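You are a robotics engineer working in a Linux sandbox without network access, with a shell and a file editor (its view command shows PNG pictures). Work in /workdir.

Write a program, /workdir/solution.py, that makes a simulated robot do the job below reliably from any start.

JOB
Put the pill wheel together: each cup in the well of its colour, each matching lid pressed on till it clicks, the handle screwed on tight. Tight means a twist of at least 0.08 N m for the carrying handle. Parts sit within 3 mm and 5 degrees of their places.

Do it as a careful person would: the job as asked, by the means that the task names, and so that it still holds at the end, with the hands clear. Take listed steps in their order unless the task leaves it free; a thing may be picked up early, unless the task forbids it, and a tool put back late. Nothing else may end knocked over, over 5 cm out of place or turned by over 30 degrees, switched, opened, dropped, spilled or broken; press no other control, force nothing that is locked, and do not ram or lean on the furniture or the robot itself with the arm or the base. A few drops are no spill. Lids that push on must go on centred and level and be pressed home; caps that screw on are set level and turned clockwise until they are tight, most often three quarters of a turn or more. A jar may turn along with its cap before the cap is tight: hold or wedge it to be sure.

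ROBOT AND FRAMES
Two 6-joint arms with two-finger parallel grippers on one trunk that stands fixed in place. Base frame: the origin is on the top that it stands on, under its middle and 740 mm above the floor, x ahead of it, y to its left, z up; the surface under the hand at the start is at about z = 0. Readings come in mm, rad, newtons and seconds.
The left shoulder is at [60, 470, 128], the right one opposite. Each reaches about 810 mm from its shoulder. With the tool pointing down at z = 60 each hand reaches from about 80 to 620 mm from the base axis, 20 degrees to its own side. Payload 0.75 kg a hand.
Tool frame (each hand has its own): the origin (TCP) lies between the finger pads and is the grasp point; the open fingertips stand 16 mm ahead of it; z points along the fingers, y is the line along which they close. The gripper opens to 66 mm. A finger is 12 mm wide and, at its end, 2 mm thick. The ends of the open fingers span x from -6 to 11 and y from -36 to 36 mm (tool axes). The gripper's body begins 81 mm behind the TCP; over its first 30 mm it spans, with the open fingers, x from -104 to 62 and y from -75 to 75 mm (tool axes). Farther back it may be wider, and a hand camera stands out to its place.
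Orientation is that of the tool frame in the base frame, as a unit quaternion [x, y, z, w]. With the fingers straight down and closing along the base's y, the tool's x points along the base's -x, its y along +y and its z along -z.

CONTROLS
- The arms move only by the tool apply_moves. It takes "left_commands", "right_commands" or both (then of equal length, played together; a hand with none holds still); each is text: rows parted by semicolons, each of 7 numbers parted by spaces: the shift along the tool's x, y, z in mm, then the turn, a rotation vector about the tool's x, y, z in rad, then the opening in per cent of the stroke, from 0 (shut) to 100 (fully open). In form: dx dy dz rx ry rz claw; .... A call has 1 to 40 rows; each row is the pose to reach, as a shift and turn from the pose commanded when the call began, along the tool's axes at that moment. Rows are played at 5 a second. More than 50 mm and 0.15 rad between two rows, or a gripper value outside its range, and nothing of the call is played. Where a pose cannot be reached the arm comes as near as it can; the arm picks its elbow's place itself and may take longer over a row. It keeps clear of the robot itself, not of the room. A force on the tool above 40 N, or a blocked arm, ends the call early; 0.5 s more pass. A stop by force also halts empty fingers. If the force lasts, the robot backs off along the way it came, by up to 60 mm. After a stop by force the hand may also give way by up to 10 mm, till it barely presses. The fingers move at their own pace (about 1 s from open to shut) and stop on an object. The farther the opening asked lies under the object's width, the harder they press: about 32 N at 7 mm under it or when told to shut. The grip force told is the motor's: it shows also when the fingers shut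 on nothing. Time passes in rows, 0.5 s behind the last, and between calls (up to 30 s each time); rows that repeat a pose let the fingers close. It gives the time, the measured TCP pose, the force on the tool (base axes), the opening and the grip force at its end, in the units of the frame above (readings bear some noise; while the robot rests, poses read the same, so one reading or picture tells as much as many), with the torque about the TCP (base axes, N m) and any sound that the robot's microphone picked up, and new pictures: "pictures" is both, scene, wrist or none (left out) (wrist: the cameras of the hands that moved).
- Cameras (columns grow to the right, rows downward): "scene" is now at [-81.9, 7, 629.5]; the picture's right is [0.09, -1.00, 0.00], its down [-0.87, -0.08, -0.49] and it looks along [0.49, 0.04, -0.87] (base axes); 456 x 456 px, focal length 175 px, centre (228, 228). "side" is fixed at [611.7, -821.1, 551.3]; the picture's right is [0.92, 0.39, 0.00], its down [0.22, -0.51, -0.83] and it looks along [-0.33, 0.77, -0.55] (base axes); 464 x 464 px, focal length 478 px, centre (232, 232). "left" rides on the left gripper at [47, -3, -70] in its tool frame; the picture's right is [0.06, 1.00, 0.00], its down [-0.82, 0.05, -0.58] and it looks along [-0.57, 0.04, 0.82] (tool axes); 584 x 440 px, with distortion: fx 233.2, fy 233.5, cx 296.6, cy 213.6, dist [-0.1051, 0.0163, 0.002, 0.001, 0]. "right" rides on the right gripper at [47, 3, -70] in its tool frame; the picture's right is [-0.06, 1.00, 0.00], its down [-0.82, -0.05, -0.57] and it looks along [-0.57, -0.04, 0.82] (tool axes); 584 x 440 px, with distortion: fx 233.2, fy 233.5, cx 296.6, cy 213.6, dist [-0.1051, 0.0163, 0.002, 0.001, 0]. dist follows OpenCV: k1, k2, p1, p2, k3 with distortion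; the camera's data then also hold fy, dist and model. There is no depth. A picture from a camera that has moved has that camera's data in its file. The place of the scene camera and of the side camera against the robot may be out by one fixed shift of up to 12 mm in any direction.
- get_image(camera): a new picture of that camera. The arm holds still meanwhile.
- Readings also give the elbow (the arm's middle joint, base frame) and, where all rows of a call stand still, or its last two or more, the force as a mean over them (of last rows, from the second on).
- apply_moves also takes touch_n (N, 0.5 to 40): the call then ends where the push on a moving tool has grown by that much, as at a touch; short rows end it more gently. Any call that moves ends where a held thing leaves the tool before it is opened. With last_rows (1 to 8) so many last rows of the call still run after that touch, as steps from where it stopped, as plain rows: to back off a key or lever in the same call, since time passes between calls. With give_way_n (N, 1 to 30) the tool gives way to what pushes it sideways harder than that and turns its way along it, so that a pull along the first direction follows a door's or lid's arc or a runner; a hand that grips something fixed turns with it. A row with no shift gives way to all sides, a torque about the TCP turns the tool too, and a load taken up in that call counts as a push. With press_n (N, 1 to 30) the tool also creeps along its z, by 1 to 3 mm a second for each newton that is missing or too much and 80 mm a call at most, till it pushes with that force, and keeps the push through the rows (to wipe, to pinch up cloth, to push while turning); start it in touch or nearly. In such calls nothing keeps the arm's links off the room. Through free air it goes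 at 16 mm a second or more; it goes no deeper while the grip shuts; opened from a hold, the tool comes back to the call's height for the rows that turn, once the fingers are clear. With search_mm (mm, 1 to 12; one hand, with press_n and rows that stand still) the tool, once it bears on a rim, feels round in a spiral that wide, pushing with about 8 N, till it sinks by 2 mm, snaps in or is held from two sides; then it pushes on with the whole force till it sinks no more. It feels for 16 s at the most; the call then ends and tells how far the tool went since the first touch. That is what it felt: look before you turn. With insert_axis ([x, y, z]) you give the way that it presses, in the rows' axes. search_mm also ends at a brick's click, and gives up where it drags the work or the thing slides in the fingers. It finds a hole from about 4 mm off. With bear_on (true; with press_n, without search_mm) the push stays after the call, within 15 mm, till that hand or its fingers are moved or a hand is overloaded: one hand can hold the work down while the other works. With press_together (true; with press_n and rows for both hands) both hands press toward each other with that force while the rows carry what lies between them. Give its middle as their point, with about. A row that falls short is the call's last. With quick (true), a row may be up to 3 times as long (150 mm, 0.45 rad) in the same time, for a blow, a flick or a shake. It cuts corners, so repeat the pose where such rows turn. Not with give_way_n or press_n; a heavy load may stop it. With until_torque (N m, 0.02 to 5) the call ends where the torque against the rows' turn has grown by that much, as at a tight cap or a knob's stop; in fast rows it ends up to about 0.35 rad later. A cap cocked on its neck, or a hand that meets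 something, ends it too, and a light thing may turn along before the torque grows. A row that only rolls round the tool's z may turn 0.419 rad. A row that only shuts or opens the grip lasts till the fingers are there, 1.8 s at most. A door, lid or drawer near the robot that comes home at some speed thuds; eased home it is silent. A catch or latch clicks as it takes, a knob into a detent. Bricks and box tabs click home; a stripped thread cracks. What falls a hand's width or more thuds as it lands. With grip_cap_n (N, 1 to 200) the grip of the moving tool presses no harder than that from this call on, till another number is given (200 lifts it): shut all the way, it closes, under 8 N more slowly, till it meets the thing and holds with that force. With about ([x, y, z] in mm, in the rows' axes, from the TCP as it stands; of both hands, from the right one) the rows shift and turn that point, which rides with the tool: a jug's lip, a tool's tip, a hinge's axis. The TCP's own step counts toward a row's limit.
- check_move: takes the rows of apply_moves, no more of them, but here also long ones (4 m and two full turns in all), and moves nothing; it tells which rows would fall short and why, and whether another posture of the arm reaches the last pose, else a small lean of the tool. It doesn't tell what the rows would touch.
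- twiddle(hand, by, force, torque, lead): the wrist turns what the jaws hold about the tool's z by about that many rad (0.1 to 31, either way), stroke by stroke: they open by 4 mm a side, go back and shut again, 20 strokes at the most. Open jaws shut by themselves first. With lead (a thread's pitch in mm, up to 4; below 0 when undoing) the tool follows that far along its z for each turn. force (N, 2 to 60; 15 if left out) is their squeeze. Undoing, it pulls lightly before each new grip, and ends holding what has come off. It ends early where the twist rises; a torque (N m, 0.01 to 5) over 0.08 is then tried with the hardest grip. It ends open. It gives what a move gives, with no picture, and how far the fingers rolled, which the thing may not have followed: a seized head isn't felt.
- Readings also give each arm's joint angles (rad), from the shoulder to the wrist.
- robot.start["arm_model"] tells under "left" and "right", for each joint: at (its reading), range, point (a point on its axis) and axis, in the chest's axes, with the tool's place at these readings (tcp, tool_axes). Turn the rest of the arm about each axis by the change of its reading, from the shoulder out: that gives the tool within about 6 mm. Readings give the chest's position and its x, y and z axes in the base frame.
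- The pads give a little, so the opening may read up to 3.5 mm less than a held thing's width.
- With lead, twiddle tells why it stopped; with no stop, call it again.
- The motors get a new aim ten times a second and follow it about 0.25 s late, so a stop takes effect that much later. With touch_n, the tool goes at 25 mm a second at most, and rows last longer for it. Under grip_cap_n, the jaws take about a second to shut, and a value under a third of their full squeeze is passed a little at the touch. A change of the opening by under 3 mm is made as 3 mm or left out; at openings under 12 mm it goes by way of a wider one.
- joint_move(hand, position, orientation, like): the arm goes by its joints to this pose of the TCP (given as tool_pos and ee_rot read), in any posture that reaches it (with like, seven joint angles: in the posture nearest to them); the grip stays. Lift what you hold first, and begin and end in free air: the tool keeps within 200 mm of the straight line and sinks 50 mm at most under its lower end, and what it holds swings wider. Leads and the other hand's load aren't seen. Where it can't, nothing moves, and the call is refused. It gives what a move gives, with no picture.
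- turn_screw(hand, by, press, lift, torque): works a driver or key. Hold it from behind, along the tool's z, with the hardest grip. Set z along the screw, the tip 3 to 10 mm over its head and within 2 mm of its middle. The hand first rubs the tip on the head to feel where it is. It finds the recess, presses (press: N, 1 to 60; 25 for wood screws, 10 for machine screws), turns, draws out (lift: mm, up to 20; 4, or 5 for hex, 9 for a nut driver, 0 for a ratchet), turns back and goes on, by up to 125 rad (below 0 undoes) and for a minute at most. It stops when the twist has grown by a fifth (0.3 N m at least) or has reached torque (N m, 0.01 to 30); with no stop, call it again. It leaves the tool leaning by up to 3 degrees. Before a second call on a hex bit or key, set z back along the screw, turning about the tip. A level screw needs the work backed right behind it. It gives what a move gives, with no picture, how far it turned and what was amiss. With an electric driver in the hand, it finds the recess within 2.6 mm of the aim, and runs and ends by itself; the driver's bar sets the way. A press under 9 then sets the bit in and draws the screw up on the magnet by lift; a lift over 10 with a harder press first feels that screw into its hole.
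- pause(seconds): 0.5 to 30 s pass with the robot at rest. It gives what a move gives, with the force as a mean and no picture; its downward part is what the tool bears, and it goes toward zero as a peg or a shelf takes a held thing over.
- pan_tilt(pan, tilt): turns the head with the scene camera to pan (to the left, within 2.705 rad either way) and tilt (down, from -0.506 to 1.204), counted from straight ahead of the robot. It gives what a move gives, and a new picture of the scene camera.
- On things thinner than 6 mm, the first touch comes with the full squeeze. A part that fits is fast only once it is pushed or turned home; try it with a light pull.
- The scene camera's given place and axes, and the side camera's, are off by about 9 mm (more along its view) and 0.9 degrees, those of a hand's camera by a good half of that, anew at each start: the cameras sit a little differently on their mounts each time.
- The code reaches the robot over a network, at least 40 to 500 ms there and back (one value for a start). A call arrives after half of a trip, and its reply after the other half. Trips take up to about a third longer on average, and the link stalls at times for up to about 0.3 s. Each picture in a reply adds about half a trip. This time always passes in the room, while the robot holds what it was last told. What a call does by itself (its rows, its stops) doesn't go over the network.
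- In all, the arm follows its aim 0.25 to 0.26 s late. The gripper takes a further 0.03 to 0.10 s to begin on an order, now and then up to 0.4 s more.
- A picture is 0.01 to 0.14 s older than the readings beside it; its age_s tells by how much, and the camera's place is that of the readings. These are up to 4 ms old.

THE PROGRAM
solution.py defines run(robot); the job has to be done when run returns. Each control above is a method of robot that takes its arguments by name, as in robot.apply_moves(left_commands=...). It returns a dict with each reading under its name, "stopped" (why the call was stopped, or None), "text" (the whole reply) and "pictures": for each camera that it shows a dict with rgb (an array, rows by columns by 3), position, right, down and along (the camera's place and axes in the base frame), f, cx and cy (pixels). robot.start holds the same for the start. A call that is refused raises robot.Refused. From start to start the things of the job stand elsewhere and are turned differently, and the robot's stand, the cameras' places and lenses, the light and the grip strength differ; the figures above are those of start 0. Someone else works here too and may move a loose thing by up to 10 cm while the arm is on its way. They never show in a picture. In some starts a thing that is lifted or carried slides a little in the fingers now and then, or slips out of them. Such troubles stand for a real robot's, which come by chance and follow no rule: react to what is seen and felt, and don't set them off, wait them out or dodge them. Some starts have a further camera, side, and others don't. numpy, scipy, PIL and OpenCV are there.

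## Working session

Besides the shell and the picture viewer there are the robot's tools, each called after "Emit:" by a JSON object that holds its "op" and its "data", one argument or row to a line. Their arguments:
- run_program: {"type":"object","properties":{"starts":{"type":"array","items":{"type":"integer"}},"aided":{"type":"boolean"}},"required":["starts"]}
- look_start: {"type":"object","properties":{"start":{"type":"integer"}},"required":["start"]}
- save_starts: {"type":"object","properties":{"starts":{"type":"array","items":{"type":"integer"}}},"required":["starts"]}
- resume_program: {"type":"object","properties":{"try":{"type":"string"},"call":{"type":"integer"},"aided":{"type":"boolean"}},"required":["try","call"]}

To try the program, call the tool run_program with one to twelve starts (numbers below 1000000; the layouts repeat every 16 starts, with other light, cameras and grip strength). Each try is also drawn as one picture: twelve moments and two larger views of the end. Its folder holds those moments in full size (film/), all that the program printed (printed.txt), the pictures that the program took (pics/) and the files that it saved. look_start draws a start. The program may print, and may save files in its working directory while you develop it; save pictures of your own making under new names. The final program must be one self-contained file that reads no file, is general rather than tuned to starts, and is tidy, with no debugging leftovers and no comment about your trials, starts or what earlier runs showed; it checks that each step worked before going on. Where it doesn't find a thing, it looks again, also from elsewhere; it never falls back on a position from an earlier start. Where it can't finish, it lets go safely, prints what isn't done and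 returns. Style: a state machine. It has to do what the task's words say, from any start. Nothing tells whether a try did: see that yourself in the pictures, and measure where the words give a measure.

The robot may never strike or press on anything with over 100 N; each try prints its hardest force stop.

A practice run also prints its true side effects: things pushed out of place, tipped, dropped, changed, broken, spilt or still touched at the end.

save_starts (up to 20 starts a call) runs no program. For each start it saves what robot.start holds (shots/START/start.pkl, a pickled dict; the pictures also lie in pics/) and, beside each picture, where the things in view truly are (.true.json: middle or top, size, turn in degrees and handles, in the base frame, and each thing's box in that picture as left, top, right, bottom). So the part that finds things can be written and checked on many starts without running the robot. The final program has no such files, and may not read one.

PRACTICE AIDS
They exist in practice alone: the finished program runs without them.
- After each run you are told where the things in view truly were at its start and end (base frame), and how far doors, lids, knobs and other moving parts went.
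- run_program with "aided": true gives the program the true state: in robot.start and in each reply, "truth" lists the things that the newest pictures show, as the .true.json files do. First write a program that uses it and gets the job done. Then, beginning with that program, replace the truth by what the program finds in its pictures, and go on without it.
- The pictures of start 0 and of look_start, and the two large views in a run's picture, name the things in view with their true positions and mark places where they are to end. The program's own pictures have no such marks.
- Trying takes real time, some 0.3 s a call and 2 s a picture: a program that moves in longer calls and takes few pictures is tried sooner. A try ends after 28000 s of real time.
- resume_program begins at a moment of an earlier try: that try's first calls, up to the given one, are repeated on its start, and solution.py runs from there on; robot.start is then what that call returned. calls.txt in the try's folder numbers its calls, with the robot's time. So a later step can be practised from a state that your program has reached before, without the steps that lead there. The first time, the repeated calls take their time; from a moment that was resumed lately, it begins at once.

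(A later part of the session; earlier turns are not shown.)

View /workdir/dev/a.png

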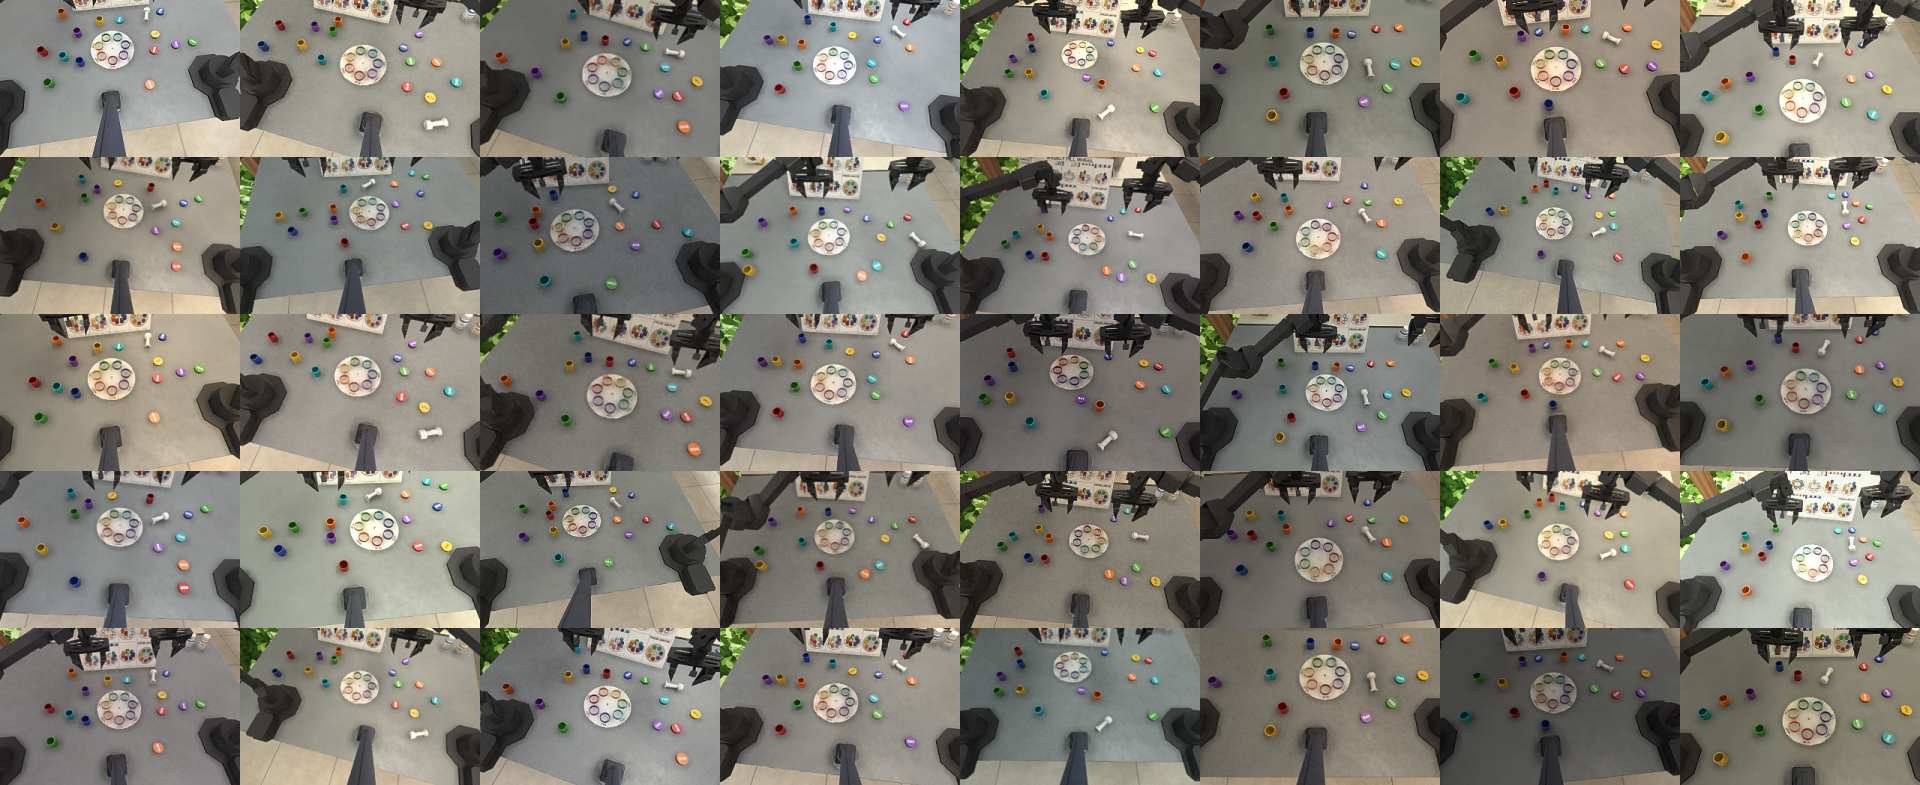

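View /workdir/dev/b.png

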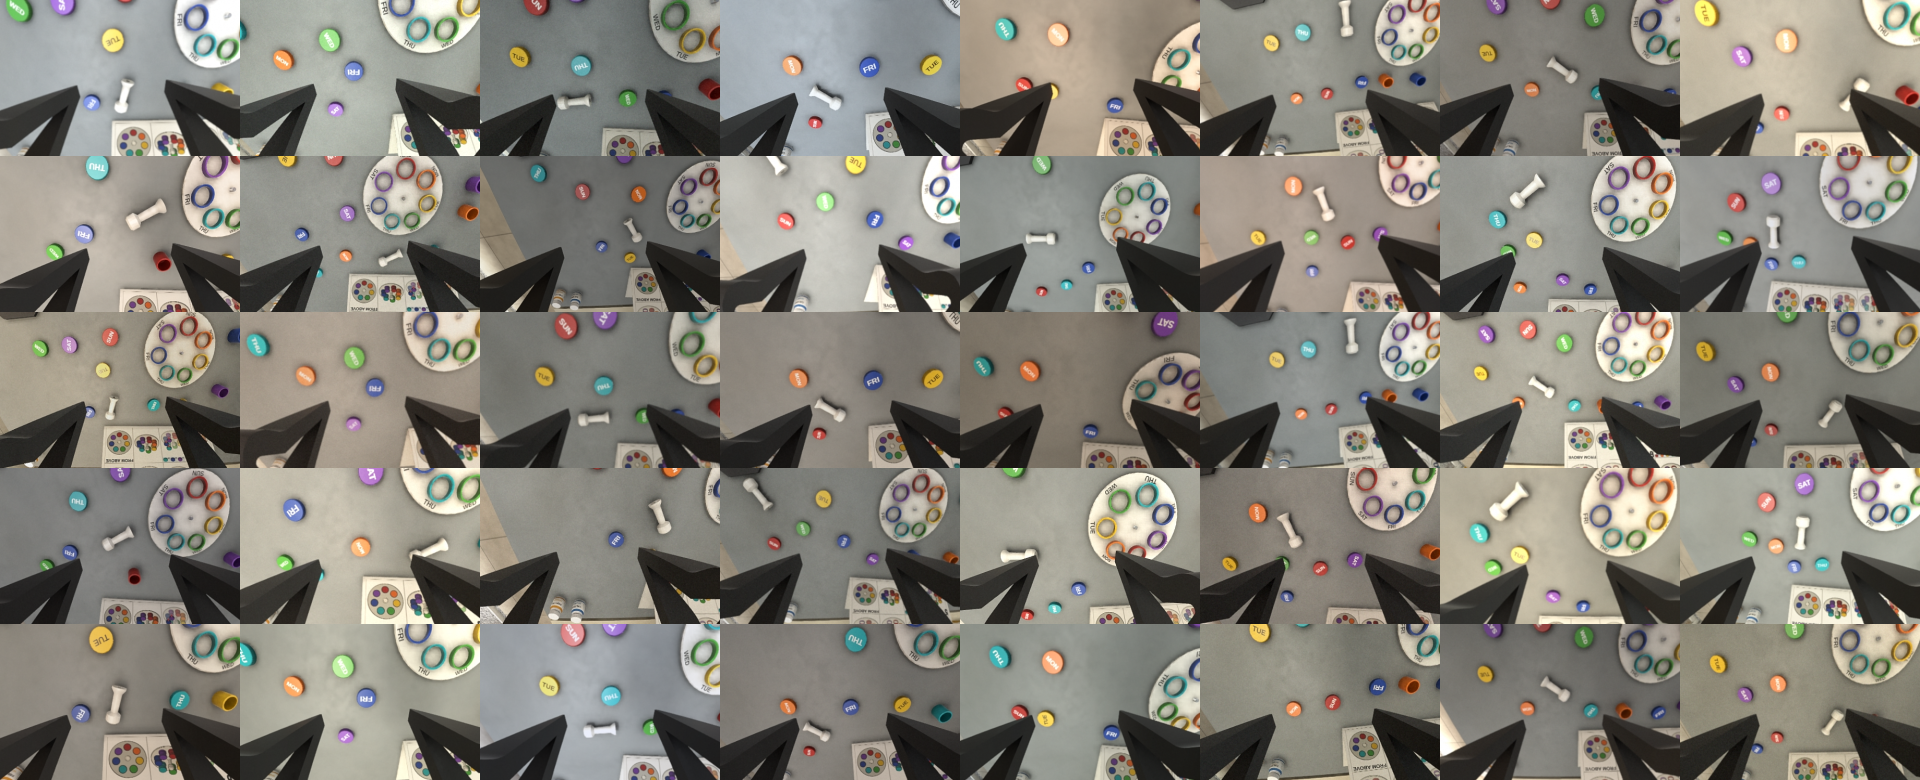

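```bash
cd /workdir && wc -l src/*.py && cat src/a_head.py src/b_vision.py
```

```text
  143 src/a_head.py
  419 src/b_vision.py
  266 src/c_arm.py
   98 src/d_table.py
  195 src/e_plan.py
  601 src/f_job.py
 1722 total
"""Puts the weekly pill wheel together: cups, then lids, then the carrying handle.

The head camera maps the table and the hand cameras measure each part by fitting its outline.
Every sight of the wheel also refines a model of each arm's joint and camera errors.
Lengths are in mm, angles in rad, poses are 4 x 4 matrices in the base frame unless noted.
"""
from collections import Counter, namedtuple

import cv2
import numpy as np
from scipy.optimize import linear_sum_assignment
from scipy.spatial.transform import Rotation

COLOURS = ("red", "orange", "yellow", "green", "teal", "blue", "purple")
HUES = np.array([2.0, 21.0, 44.0, 110.0, 185.0, 227.0, 273.0])
HUE_SPREAD = np.array([12.0, 13.0, 24.0, 28.0, 20.0, 20.0, 22.0])
WHITE, IVORY, BLACK = -1, -2, -3  # the plate, the handle, the fingers

# The wheel; its frame has x toward the red well, and the colours follow clockwise.
PLATE_RADIUS, PLATE_TOP = 104.3, 9.0
RING_OUTER, RING_INNER, RING_TOP = 21.8, 18.75, 21.0
STUD_TOP = 21.0
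LID_SEAT = 31.0
WELLS = np.array([[66.0 * np.cos(a), 66.0 * np.sin(a), PLATE_TOP]
                  for a in -2 * np.pi / 7 * np.arange(7)])

# Loose parts as (radius, height) profiles, each with its origin in the middle of its foot.
PROFILES = {
    "cup": ((17.4, 0.0), (18.0, 0.7), (18.0, 39.4), (17.5, 40.0)),
    "lid": ((21.0, 0.0), (21.0, 12.4), (20.4, 13.0)),
    "handle": ((15.0, 0.0), (15.0, 4.0), (8.5, 14.0), (8.5, 54.0), (16.2, 60.0), (16.2, 76.0), (12.2, 80.0)),
}
HEIGHT = {kind: profile[-1][1] for kind, profile in PROFILES.items()}
RADIUS = {kind: max(r for r, _ in profile) for kind, profile in PROFILES.items()}

Part = namedtuple("Part", "kind colour")
HANDLE = Part("handle", IVORY)
PARTS = [Part(kind, colour) for kind in ("cup", "lid") for colour in range(7)] + [HANDLE]

# The gripper, in the tool frame. Finger points give y from the finger's inner face.
STROKE = 66.0
FINGERTIP = np.array([3.4, 0.0, 16.0])
FINGER_OUTLINE = np.array([[-16.7, 6.3, -66.0], [-26.0, 6.8, -51.0], [-1.5, 0.0, 16.0],
                           [8.4, 0.0, 16.0], [8.4, 1.7, 16.0], [15.65, 19.3, -22.0],
                           [29.0, 22.0, -46.0], [29.0, 70.0, -46.0], [-16.7, 70.0, -66.0]])

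# The arms: waist, shoulder, elbow, forearm twist, wrist pitch, wrist roll.
UPPER_ARM, FOREARM, HAND, ELBOW_CRANK = 305.88, 300.03, 199.7, 0.196
REAL_JOINTS = [0, 1, 3, 4, 5, 6]
STIFFNESS = np.array([43.0, 265.0, 227.0, 10.0, 37.0, 10.0])  # N m per rad
SLIGHT_TURN = np.array([2.0, 5.0, 4.0, 5.0, 4.0, 5.0]) / 1000  # too little to reverse a joint for
PARKED = np.array([0.0, -0.3, 1.8, 0.0, 1.5, 0.0])
ROBOT_BODY = ((0, 0, 55, 80), (-12, 0, 30, 200), (-35, 0, 32, 700),  # x, y, radius, height
              (60, 470, 105, 40), (60, 470, 72, 330), (60, -470, 105, 40), (60, -470, 72, 330))
UP = np.array([0.0, 0.0, 1.0])


# ---------------------------------------------------------------- geometry

def rotation(vector):
    return cv2.Rodrigues(np.asarray(vector, float))[0]


def turn_of(matrix):
    return Rotation.from_matrix(matrix[:3, :3]).as_rotvec()


def pose(position=(0, 0, 0), matrix=np.eye(3)):
    result = np.eye(4)
    result[:3, :3], result[:3, 3] = matrix, position
    return result


def about_y(angle):
    return pose(matrix=rotation([0, angle, 0]))


def about_z(angle):
    return pose(matrix=rotation([0, 0, angle]))


def nudge(step):
    """The pose for a shift and a rotation vector."""
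    return pose(step[:3], rotation(step[3:]))


def step_of(frame):
    return np.r_[frame[:3, 3], turn_of(frame)]


def inverse(frame):
    return pose(-frame[:3, :3].T @ frame[:3, 3], frame[:3, :3].T)


def carry(frame, points):
    return np.asarray(points, float) @ frame[:3, :3].T + frame[:3, 3]


def raised(frame, height):
    return pose(UP * height) @ frame


def norm(vectors):
    return np.linalg.norm(vectors, axis=-1)


def wrap(angle):
    return (angle + np.pi) % (2 * np.pi) - np.pi


def bearing(vector):
    return np.arctan2(vector[1], vector[0])


def circle(radius, height, at=(0, 0), count=48):
    angles = np.linspace(0, 2 * np.pi, count, endpoint=False)
    return np.c_[at[0] + radius * np.cos(angles), at[1] + radius * np.sin(angles),
                 np.full(count, height)]


def lathe(profile, at=(0, 0, 0)):
    return np.vstack([circle(r, z + at[2], at) for r, z in profile])


def padded(kind, margin):
    """Points on a part's surface, a little out from it."""
    return lathe([(r + margin, z + margin * np.sign(z)) for r, z in PROFILES[kind]])


def alike(first, second, shift, turn):
    return norm(step_of(inverse(first) @ second) / ([shift] * 3 + [turn] * 3)) < 1


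def derivative(function, size, delta=1e-4):
    """The Jacobian at zero of a function of a vector."""
    base = function(np.zeros(size))
    return np.stack([(function(d) - base) / delta for d in np.eye(size) * delta], axis=-1)


def spread(shift, height, tilt, spin):
    """A covariance for the pose of a round thing, in its own frame."""
    return np.diag(np.square([shift, shift, height, tilt, tilt, spin]))


# ---------------------------------------------------------------- pictures

Body = namedtuple("Body", "colour pieces hole", defaults=((),))
Fit = namedtuple("Fit", "frame covariance support count")
Sighting = namedtuple("Sighting", "overlap frame")


class Picture:
    """A white-balanced picture with its camera model, colour classes and hidden pixels."""

    def __init__(self, data, frame=None):
        self.focal = np.array([data["f"], data.get("fy", data["f"])])
        self.centre = np.array([data["cx"], data["cy"]])
        self.distortion = np.asarray(data.get("dist", np.zeros(5)), float)
        self.frame = self.stated_frame(data) if frame is None else frame
        rgb = data["rgb"].astype(np.float32)
        self.shape = rgb.shape[:2]
        self.hidden = np.zeros(self.shape, np.uint8)
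        tint, self.level = self.neutral(rgb)
        self.rgb = rgb / tint
        self.smooth = cv2.GaussianBlur(self.rgb, (0, 0), 0.6)
        hue, self.saturation, self.value = cv2.split(cv2.cvtColor(self.smooth, cv2.COLOR_RGB2HSV))
        off = np.abs((hue[..., None] - HUES.astype(np.float32) + 180) % 360 - 180)
        nearest = off.argmin(-1)
        vivid = (self.saturation > 0.27) & (self.saturation * self.value > 0.1 * self.level)
        self.classes = np.where(vivid & (off.min(-1) < HUE_SPREAD[nearest]), nearest, WHITE)

    @staticmethod
    def stated_frame(data):
        axes = np.column_stack([data["right"], data["down"], data["along"]])
        return pose(data["position"], Rotation.from_matrix(axes).as_matrix())

    def neutral(self, rgb):
        """The tint and the brightness of the table top."""
        pixels = np.stack(np.meshgrid(np.arange(2, self.shape[1], 5), np.arange(2, self.shape[0], 5)), -1)
        samples = rgb[pixels[..., 1], pixels[..., 0]]
        table = on_table(self.on_level(pixels, 0.0))
        samples = samples[table] if table.sum() > 200 else samples.reshape(-1, 3)
        brightness = samples.mean(1)
        usable = (brightness > 0.55 * np.percentile(brightness, 80)) & (samples.max(1) < 250)
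        if usable.sum() > 50:
            samples, brightness = samples[usable], brightness[usable]
        tints = samples / np.maximum(brightness, 1)[:, None]
        near = np.ones(len(tints), bool)
        for width in (0.3, 0.15, 0.08):
            distance = norm(tints - np.median(tints[near], axis=0))
            near = distance <= max(width, distance.min())
        return np.median(tints[near], axis=0).clip(0.3), float(np.median(brightness[near]))

    def pixels(self, points):
        """Projects points given in the camera's frame."""
        flat = points[..., :2] / np.maximum(points[..., 2:], 1.0)
        return self.distort(flat.clip(-8, 8)) * self.focal + self.centre

    def distort(self, flat):
        k1, k2, p1, p2, k3 = self.distortion
        x, y = flat[..., 0], flat[..., 1]
        r = np.minimum(x * x + y * y, 5.0)
        gain = 1 + r * (k1 + r * (k2 + r * k3))
        return np.stack([x * gain + 2 * p1 * x * y + p2 * (r + 2 * x * x),
                         y * gain + 2 * p2 * x * y + p1 * (r + 2 * y * y)], -1)

    def project(self, points):
        return self.pixels(carry(inverse(self.frame), points))

    def on_level(self, pixels, height):
        """Where the rays through these pixels meet a level plane."""
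        wanted = (np.asarray(pixels, float) - self.centre) / self.focal
        flat = wanted
        for _ in range(10):
            flat = flat + wanted - self.distort(flat)
        rays = np.concatenate([flat, np.ones_like(flat[..., :1])], -1) @ self.frame[:3, :3].T
        origin = self.frame[:3, 3]
        return origin + rays * (height - origin[2]) / np.minimum(rays[..., 2:], -1e-3)

    def usable(self, pixels, margin=2):
        inside = ((pixels >= margin) & (pixels < np.array(self.shape[::-1]) - 1 - margin)).all(-1)
        return inside & (lookup(self.hidden, pixels) == 0)

    def cover(self, points, canvas=None, value=1):
        """Paints the convex outline of points in the base frame, by default as hidden."""
        canvas = self.hidden if canvas is None else canvas
        hull = cv2.convexHull(np.round(self.project(points) * 8).astype(np.int32))
        cv2.fillConvexPoly(canvas, hull, int(value), shift=3)
        return canvas

    def hide_fingers(self, tool, opening):
        corners = FINGER_OUTLINE + [0, opening / 2, 0]
        outline = np.vstack([np.linspace(a, b, 6) for a, b in zip(corners, np.roll(corners, -1, 0))])
        for side in (-1, 1):
            polygon = np.round(self.project(carry(tool, outline * [1, side, 1]))).astype(np.int32)
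            cv2.fillPoly(self.hidden, [polygon], 1)
            cv2.polylines(self.hidden, [polygon], True, 1, 3)
        self.hidden[int(0.9 * self.shape[0]):] = 1


def on_table(points):
    return (points[..., 0] > -50) & (points[..., 0] < 720) & (np.abs(points[..., 1]) < 660)


def lookup(image, pixels):
    columns = np.round(pixels[..., 0]).clip(0, image.shape[1] - 1).astype(int)
    return image[np.round(pixels[..., 1]).clip(0, image.shape[0] - 1).astype(int), columns]


def sample(image, pixels):
    pixels = pixels.astype(np.float32)
    return cv2.remap(image, pixels[..., 0], pixels[..., 1], cv2.INTER_LINEAR)


def chroma_axis(colour):
    rgb = cv2.cvtColor(np.float32([[[HUES[colour], 1, 1]]]), cv2.COLOR_HSV2RGB)[0, 0]
    return (rgb - rgb.mean()) / norm(rgb - rgb.mean())


# ---------------------------------------------------------------- fitting outlines

def silhouette(picture, frame, piece, spacing=3.5):
    """Points along the outline of a convex piece, with their pixels and outward normals."""
    seen = carry(inverse(picture.frame) @ frame, piece)
    if seen[:, 2].min() < 8:
        return np.zeros((0, 3)), np.zeros((0, 2)), np.zeros((0, 2))
    hull = cv2.convexHull((seen[:, :2] / seen[:, 2:]).astype(np.float32), returnPoints=False).ravel()
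    hull = np.r_[hull, hull[0]]
    corners = picture.pixels(seen[hull])
    lengths = np.r_[0, np.cumsum(norm(np.diff(corners, axis=0)))]
    at = np.linspace(0, lengths[-1], int(np.clip(lengths[-1] / spacing, 12, 300)), endpoint=False)
    points = np.stack([np.interp(at, lengths, piece[hull, i]) for i in range(3)], -1)
    pixels = picture.project(carry(frame, points))
    along = np.roll(pixels, -1, 0) - np.roll(pixels, 1, 0)
    normals = np.c_[along[:, 1], -along[:, 0]] / np.maximum(norm(along), 1e-6)[:, None]
    return points, pixels, normals * np.sign(np.sum(normals * (pixels - pixels.mean(0))))


def body_mask(picture, frame, body):
    shape = np.zeros(picture.shape, np.uint8)
    for piece in body.pieces:
        picture.cover(carry(frame, piece), shape)
    if len(body.hole):
        upper, lower = (picture.cover(carry(frame, rim), np.zeros_like(shape)) for rim in body.hole)
        shape &= ~(upper & lower)
    return shape


def visible_outlines(picture, frame, bodies, ground=None):
    """Yields (colour, points, pixels, normals) where a body stands out against plain background."""
    owner = np.zeros(picture.shape, np.uint8)
    distance = [norm(carry(frame, body.pieces[0].mean(0)) - picture.frame[:3, 3]) for body in bodies]
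    for index in np.argsort(distance)[::-1]:
        owner[body_mask(picture, frame, bodies[index]) > 0] = index + 1
    edges = [(index + 1, body.colour, piece, 1) for index, body in enumerate(bodies) for piece in body.pieces]
    edges += [(index + 1, body.colour, rim, -1) for index, body in enumerate(bodies) for rim in body.hole]
    edges += [] if ground is None else [(0, WHITE, ground, 1)]
    for label, colour, piece, outward in edges:
        points, pixels, normals = silhouette(picture, frame, piece)
        normals = normals * outward
        keep = lookup(owner, pixels - 1.5 * normals) == label
        for gap in (1.5, 3.5):
            keep &= lookup(owner, pixels + gap * normals) == 0
        for gap in (-2.5, 2.5):
            keep &= picture.usable(pixels + gap * normals)
        if keep.any():
            yield colour, points[keep], pixels[keep], normals[keep]


def find_edges(picture, colour, pixels, normals, reach):
    """Searches along the normals for the edge of a body. Returns offsets and which were found."""
    offsets = np.arange(-reach - 2.0, reach + 2.01, 0.5)
    path = pixels[:, None] + normals[:, None] * offsets[:, None]
    profile = sample(picture.rgb, path)
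    brightness = profile.mean(2)
    chroma = norm(profile - brightness[..., None])
    vividness = chroma / (brightness + 0.1 * picture.level)
    inner, outer = np.s_[:, :-8], np.s_[:, 8:]
    if colour == BLACK:
        signal = -brightness
        valid = brightness[inner] < 0.7 * brightness[outer]
    elif colour == IVORY:
        tones = np.log(sample(picture.smooth, path) + 0.2 * picture.level) * picture.level
        change = np.diff(tones, axis=1, prepend=tones[:, :1])
        signal = -np.cumsum(norm(change) - 0.2 * change.sum(2), axis=1)
        valid = (vividness[inner] < 0.25) & (norm(tones[inner] - tones[outer]) > 0.06 * picture.level)
    elif colour == WHITE:
        signal = brightness
        valid = ((brightness[inner] > 1.08 * brightness[outer]) & (brightness[outer] > 0.25 * picture.level)
                 & (vividness[inner] < 0.2) & (vividness[outer] < 0.2))
    else:
        signal = profile @ chroma_axis(colour)
        valid = ((signal[inner] > 0.9 * chroma[inner]) & (vividness[inner] > 0.2)
                 & (vividness[outer] < 0.45 * vividness[inner]) & (signal[outer] < 0.5 * signal[inner]))
    usable = picture.usable(path, 0)
    valid &= usable[inner] & usable[outer]
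    drop = (signal[:, 3:-5] - signal[:, 5:-3]) * valid * (1 - 0.4 * (offsets[4:-4] / reach) ** 2)
    best, rows = drop.argmax(1), np.arange(len(pixels))
    window = signal[rows[:, None], best[:, None] + np.arange(9)]
    weight = np.maximum(window[:, :-1] - window[:, 1:], 0) ** 2 + 1e-9
    exact = offsets[best + 4] + weight @ (0.5 * np.arange(8) - 1.75) / weight.sum(1)
    return exact, drop[rows, best] > 0.02 * picture.level


def adjust(project, step, prior, pixels, normals, reach):
    """Robustly moves projected points onto edges. Returns the step, its covariance, the misses."""
    def miss(trial):
        return np.sum((project(trial) - pixels) * normals, axis=1)

    slope = derivative(lambda d: miss(step + d), len(step))
    known = np.linalg.inv(prior)
    for scale in np.geomspace(max(reach / 2, 0.6), max(reach / 7, 0.5), 5):
        error = miss(step)
        weight = 1 / (1 + (error / scale) ** 2) / max(scale, 1.0) ** 2
        covariance = np.linalg.inv(known + slope.T @ (slope * weight[:, None]))
        step = step - covariance @ (slope.T @ (weight * error) + known @ step)
    return step, covariance, miss(step)


def fit_outline(picture, guess, prior, bodies, reaches, ground=None):
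    """The pose of known bodies near a guess; the search narrows through the reaches (pixels)."""
    step, covariance, matched, expected = np.zeros(6), prior, 0, 1
    for reach in reaches:
        found, expected = [], 0
        for colour, points, pixels, normals in visible_outlines(picture, guess @ nudge(step), bodies, ground):
            offsets, ok = find_edges(picture, colour, pixels, normals, reach)
            found.append(np.c_[points, pixels + normals * offsets[:, None], normals][ok])
            expected += len(points)
        found = np.vstack(found + [np.zeros((0, 7))])
        if len(found) < 6:
            return Fit(guess, prior, 0.0, 0)
        step, covariance, misses = adjust(
            lambda trial: picture.project(carry(guess @ nudge(trial), found[:, :3])),
            step, prior, found[:, 3:5], found[:, 5:], reach)
        matched = int(np.sum(np.abs(misses) < 1.0))
    return Fit(guess @ nudge(step), covariance, matched / expected, matched)


def fit_fingers(picture, tool, opening):
    """The pose of the fingers in a hand picture, as a step from the assumed tool pose."""
    spans = ((2, 1, 0.04, 0.7, 20), (3, 2, 0.2, 0.8, 8), (5, 4, 0.3, 0.95, 20))
    corners = FINGER_OUTLINE + [0, opening / 2, 0]
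    points, ahead = (np.vstack([(corners[a] + np.linspace(start + lead, end + lead, count)[:, None]
                                 * (corners[b] - corners[a])) * [1, side, 1]
                                for side in (-1, 1) for a, b, start, end, count in spans])
                     for lead in (0.0, 0.01))
    sides = np.repeat([1, -1], len(points) // 2)[:, None]
    prior = np.diag(np.square([7, 7, 7, 0.012, 0.012, 0.012]))
    step, covariance, support = np.zeros(6), prior, 0.0
    for reach in (40, 30, 16, 8, 4, 3):
        frame = tool @ nudge(step)
        pixels = picture.project(carry(frame, points))
        along = picture.project(carry(frame, ahead)) - pixels
        normals = sides * np.c_[along[:, 1], -along[:, 0]] / norm(along)[:, None]
        offsets, ok = find_edges(picture, BLACK, pixels, normals, reach)
        if ok.sum() < 20:
            return Fit(np.eye(4), prior, 0.0, 0)
        step, covariance, misses = adjust(
            lambda trial: picture.project(carry(tool @ nudge(trial), points[ok])),
            step, prior, (pixels + normals * offsets[:, None])[ok], normals[ok], reach)
        support = np.sum(np.abs(misses) < 1.0) / len(points)
    return Fit(nudge(step), covariance, support, int(ok.sum()))


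PLATE_RIM = circle(PLATE_RADIUS, PLATE_TOP - 1.4, count=120)


def body_of(part):
    """A part's colour and its shape as convex pieces."""
    profile = PROFILES[part.kind]
    spans = (profile[:3], profile[2:4], profile[3:]) if part == HANDLE else (profile,)
    return Body(part.colour, [lathe(span) for span in spans])


def seat_of(part):
    """Where a part's foot belongs, in the wheel's frame."""
    if part == HANDLE:
        return UP * PLATE_TOP
    return WELLS[part.colour] + UP * LID_SEAT * (part.kind == "lid")


def wheel_bodies(fitted):
    """The seven wells with what they hold."""
    bodies = []
    for colour, well in enumerate(WELLS):
        pieces = [np.vstack([circle(RING_OUTER, z, well) for z in (PLATE_TOP, RING_TOP)])]
        hole = [circle(RING_INNER, z, well) for z in (PLATE_TOP, RING_TOP - 1.2)]
        held = [lathe(PROFILES[part.kind], seat_of(part)) for part in PARTS if part in fitted and part.colour == colour]
        bodies.append(Body(colour, pieces + held, () if held else hole))
    return bodies


# ---------------------------------------------------------------- finding things

def top_view(picture, image, grid, height):
    """An image resampled as seen from above on a level plane; zero where it isn't seen."""
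    points = np.dstack([grid, np.full(grid.shape[:2], height)])
    seen = carry(inverse(picture.frame), points)
    pixels = picture.pixels(seen)
    visible = picture.usable(pixels, 0) & (seen[..., 2] > 0.4 * norm(seen))
    return sample(image.astype(np.float32), pixels) * visible


def table_grid(centre, half_size, cell):
    ticks = np.arange(-half_size, half_size + cell / 2, cell)
    return np.dstack(np.meshgrid(centre[0] + ticks, centre[1] + ticks, indexing="ij"))


def search_wheel(picture, centre, half_size, fitted, cell=2.5):
    """The pose where most wells show their colours, and a score for each well."""
    grid = table_grid(centre, half_size + 95, cell)
    radius = norm(table_grid((0, 0), 30, cell))
    brightness = picture.rgb.mean(2)
    chroma = picture.rgb - brightness[..., None]
    responses = []
    for colour in range(7):
        along = chroma @ chroma_axis(colour)
        across = np.sqrt(np.maximum(np.sum(chroma ** 2, axis=2) - along ** 2, 0))
        strength = ((along - 2.0 * across) / (brightness + 0.1 * picture.level) / 0.25).clip(0, 1)
        filled = Part("cup", colour) in fitted
        top = PLATE_TOP + HEIGHT["cup"] - 3 if filled else RING_TOP - 2
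        footprint = np.minimum(*(top_view(picture, strength, grid, z) for z in (PLATE_TOP + 3, top)))
        solid = (radius < 19) if filled else (radius > 17.5) & (radius < 23)
        clear = (radius > 26) & (radius < 30) | ((radius < 11) & (not filled))
        kernel = solid / solid.sum() - 0.7 * clear / clear.sum()
        response = cv2.filter2D(footprint, -1, kernel.astype(np.float32))
        responses.append(np.sqrt(cv2.GaussianBlur(response, (0, 0), 2.0 / cell).clip(0)))
    border = int(round(70 / cell))
    rows, columns = np.array(grid.shape[:2]) - 2 * border
    best = (-1.0, None, None)
    for yaw in np.arange(0, 2 * np.pi, 0.05):
        shifts = border + np.round(carry(about_z(yaw), WELLS)[:, :2] / cell).astype(int)
        scores = np.array([r[i:i + rows, j:j + columns] for r, (i, j) in zip(responses, shifts)])
        total = scores.sum(0)
        i, j = np.unravel_index(total.argmax(), total.shape)
        if total[i, j] > best[0]:
            best = (total[i, j], pose([*grid[i + border, j + border], 0]) @ about_z(yaw), scores[:, i, j])
    return best[1:]


def find_sheets(picture, wheel, cell=5.0):
    """The outlines on the table of big pale things that stand at its far side."""
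    grid = table_grid((90, 0), 650, cell)
    busy = top_view(picture, (picture.value > 1.25 * picture.level) | (picture.classes != WHITE), grid, 0.0) > 0.5
    busy &= (norm(grid - wheel[:2, 3]) > PLATE_RADIUS + 25) & (np.abs(grid[..., 1]) < 540)
    busy[-1] = True
    busy = cv2.morphologyEx(busy.astype(np.uint8), cv2.MORPH_CLOSE, np.ones((3, 3), np.uint8))
    solid = cv2.fillPoly(np.zeros_like(busy), contours(busy), 1)
    solid = cv2.morphologyEx(solid, cv2.MORPH_OPEN, np.ones((9, 31), np.uint8))
    hulls = [cv2.convexHull(contour)[:, 0] for contour in contours(solid) if contour[:, 0, 1].max() == len(grid) - 1]
    return [grid[hull[:, 1], hull[:, 0]] for hull in hulls]


def contours(mask):
    return cv2.findContours(mask, cv2.RETR_EXTERNAL, cv2.CHAIN_APPROX_SIMPLE)[0]


def pale_mask(picture):
    """Where the picture is colourless and brighter than the table round about."""
    shrink = max(1.0, 130 * picture.focal[0] / picture.frame[2, 3] / 31)
    brightness = np.where(picture.hidden > 0, picture.level, picture.value).clip(0, 255).astype(np.uint8)
    small = cv2.resize(brightness, None, fx=1 / shrink, fy=1 / shrink, interpolation=cv2.INTER_AREA)
    background = cv2.resize(cv2.medianBlur(small, 31), picture.shape[::-1])
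    return (picture.value > 1.2 * np.maximum(background, 0.6 * picture.level)) & (picture.saturation < 0.38)


def blobs(picture, colour):
    """Filled masks of the patches of one colour."""
    shown = picture.hidden == 0
    mask = pale_mask(picture) if colour == IVORY else picture.classes == colour
    joiner = np.ones((3, 3) if colour == IVORY else (5, 5), np.uint8)
    for contour in contours(cv2.morphologyEx((mask & shown).astype(np.uint8), cv2.MORPH_CLOSE, joiner)):
        if cv2.contourArea(contour) >= 14:
            outline = contour if colour == IVORY else cv2.convexHull(contour)
            yield cv2.fillPoly(np.zeros(picture.shape, np.uint8), [outline], 1) & shown


def plain_around(picture, blob):
    """How much of a blob's surroundings looks like bare table."""
    near, far = (cv2.dilate(blob, np.ones((size, size), np.uint8)) for size in (7, 15))
    ring = (far > near) & (picture.hidden == 0)
    plain = (picture.classes[ring] == WHITE) & (np.abs(picture.value[ring] / picture.level - 0.9) < 0.45)
    return plain.sum() / max(len(plain), 1)


def centroid(mask):
    moments = cv2.moments(mask, True)
    return np.array([moments["m10"], moments["m01"]]) / max(moments["m00"], 1)


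def match_blob(picture, blob, body, attitude):
    """Shifts a body over the table until it covers a blob."""
    corners = np.vstack(body.pieces)
    middle = carry(attitude, corners.mean(0))
    wanted = picture.on_level(centroid(blob), middle[2])
    frame = pose(wanted - middle) @ attitude
    for last in (False, False, True):
        shape = body_mask(picture, frame, body) & (picture.hidden == 0)
        if last or not shape.any():
            shown = picture.usable(picture.project(carry(frame, corners))).mean()
            overlap = np.count_nonzero(shape & blob) / np.count_nonzero(shape | blob)
            return Sighting(overlap * min(1.0, 0.3 + shown), frame)
        frame = pose(wanted - picture.on_level(centroid(shape), middle[2])) @ frame


def lying(kind, yaw):
    return pose(UP * RADIUS[kind]) @ about_z(yaw) @ about_y(np.pi / 2) @ pose(-UP * HEIGHT[kind] / 2)


def match_part(picture, blob, part, may_lie):
    """The best reading of a blob as a part that stands on the table, or else lies on it."""
    body, kind = body_of(part), part.kind
    best = match_blob(picture, blob, body, np.eye(4))
    shape = body_mask(picture, best.frame, body) & (picture.hidden == 0)
    size = np.count_nonzero(blob) / max(np.count_nonzero(shape), 1)
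    if not may_lie or best.overlap > 0.93 or not 0.3 < size < 3:
        return best
    match = lambda yaw: match_blob(picture, blob, body, lying(kind, yaw))
    overlap = lambda sighting: sighting.overlap
    rough = max(map(match, np.arange(0, 2 * np.pi if kind == "handle" else np.pi, np.pi / 8)), key=overlap)
    fine = max(map(match, bearing(rough.frame[:, 2]) + np.array([-0.16, -0.08, 0, 0.08, 0.16])), key=overlap)
    return fine if fine.overlap > best.overlap + 0.03 else best
```

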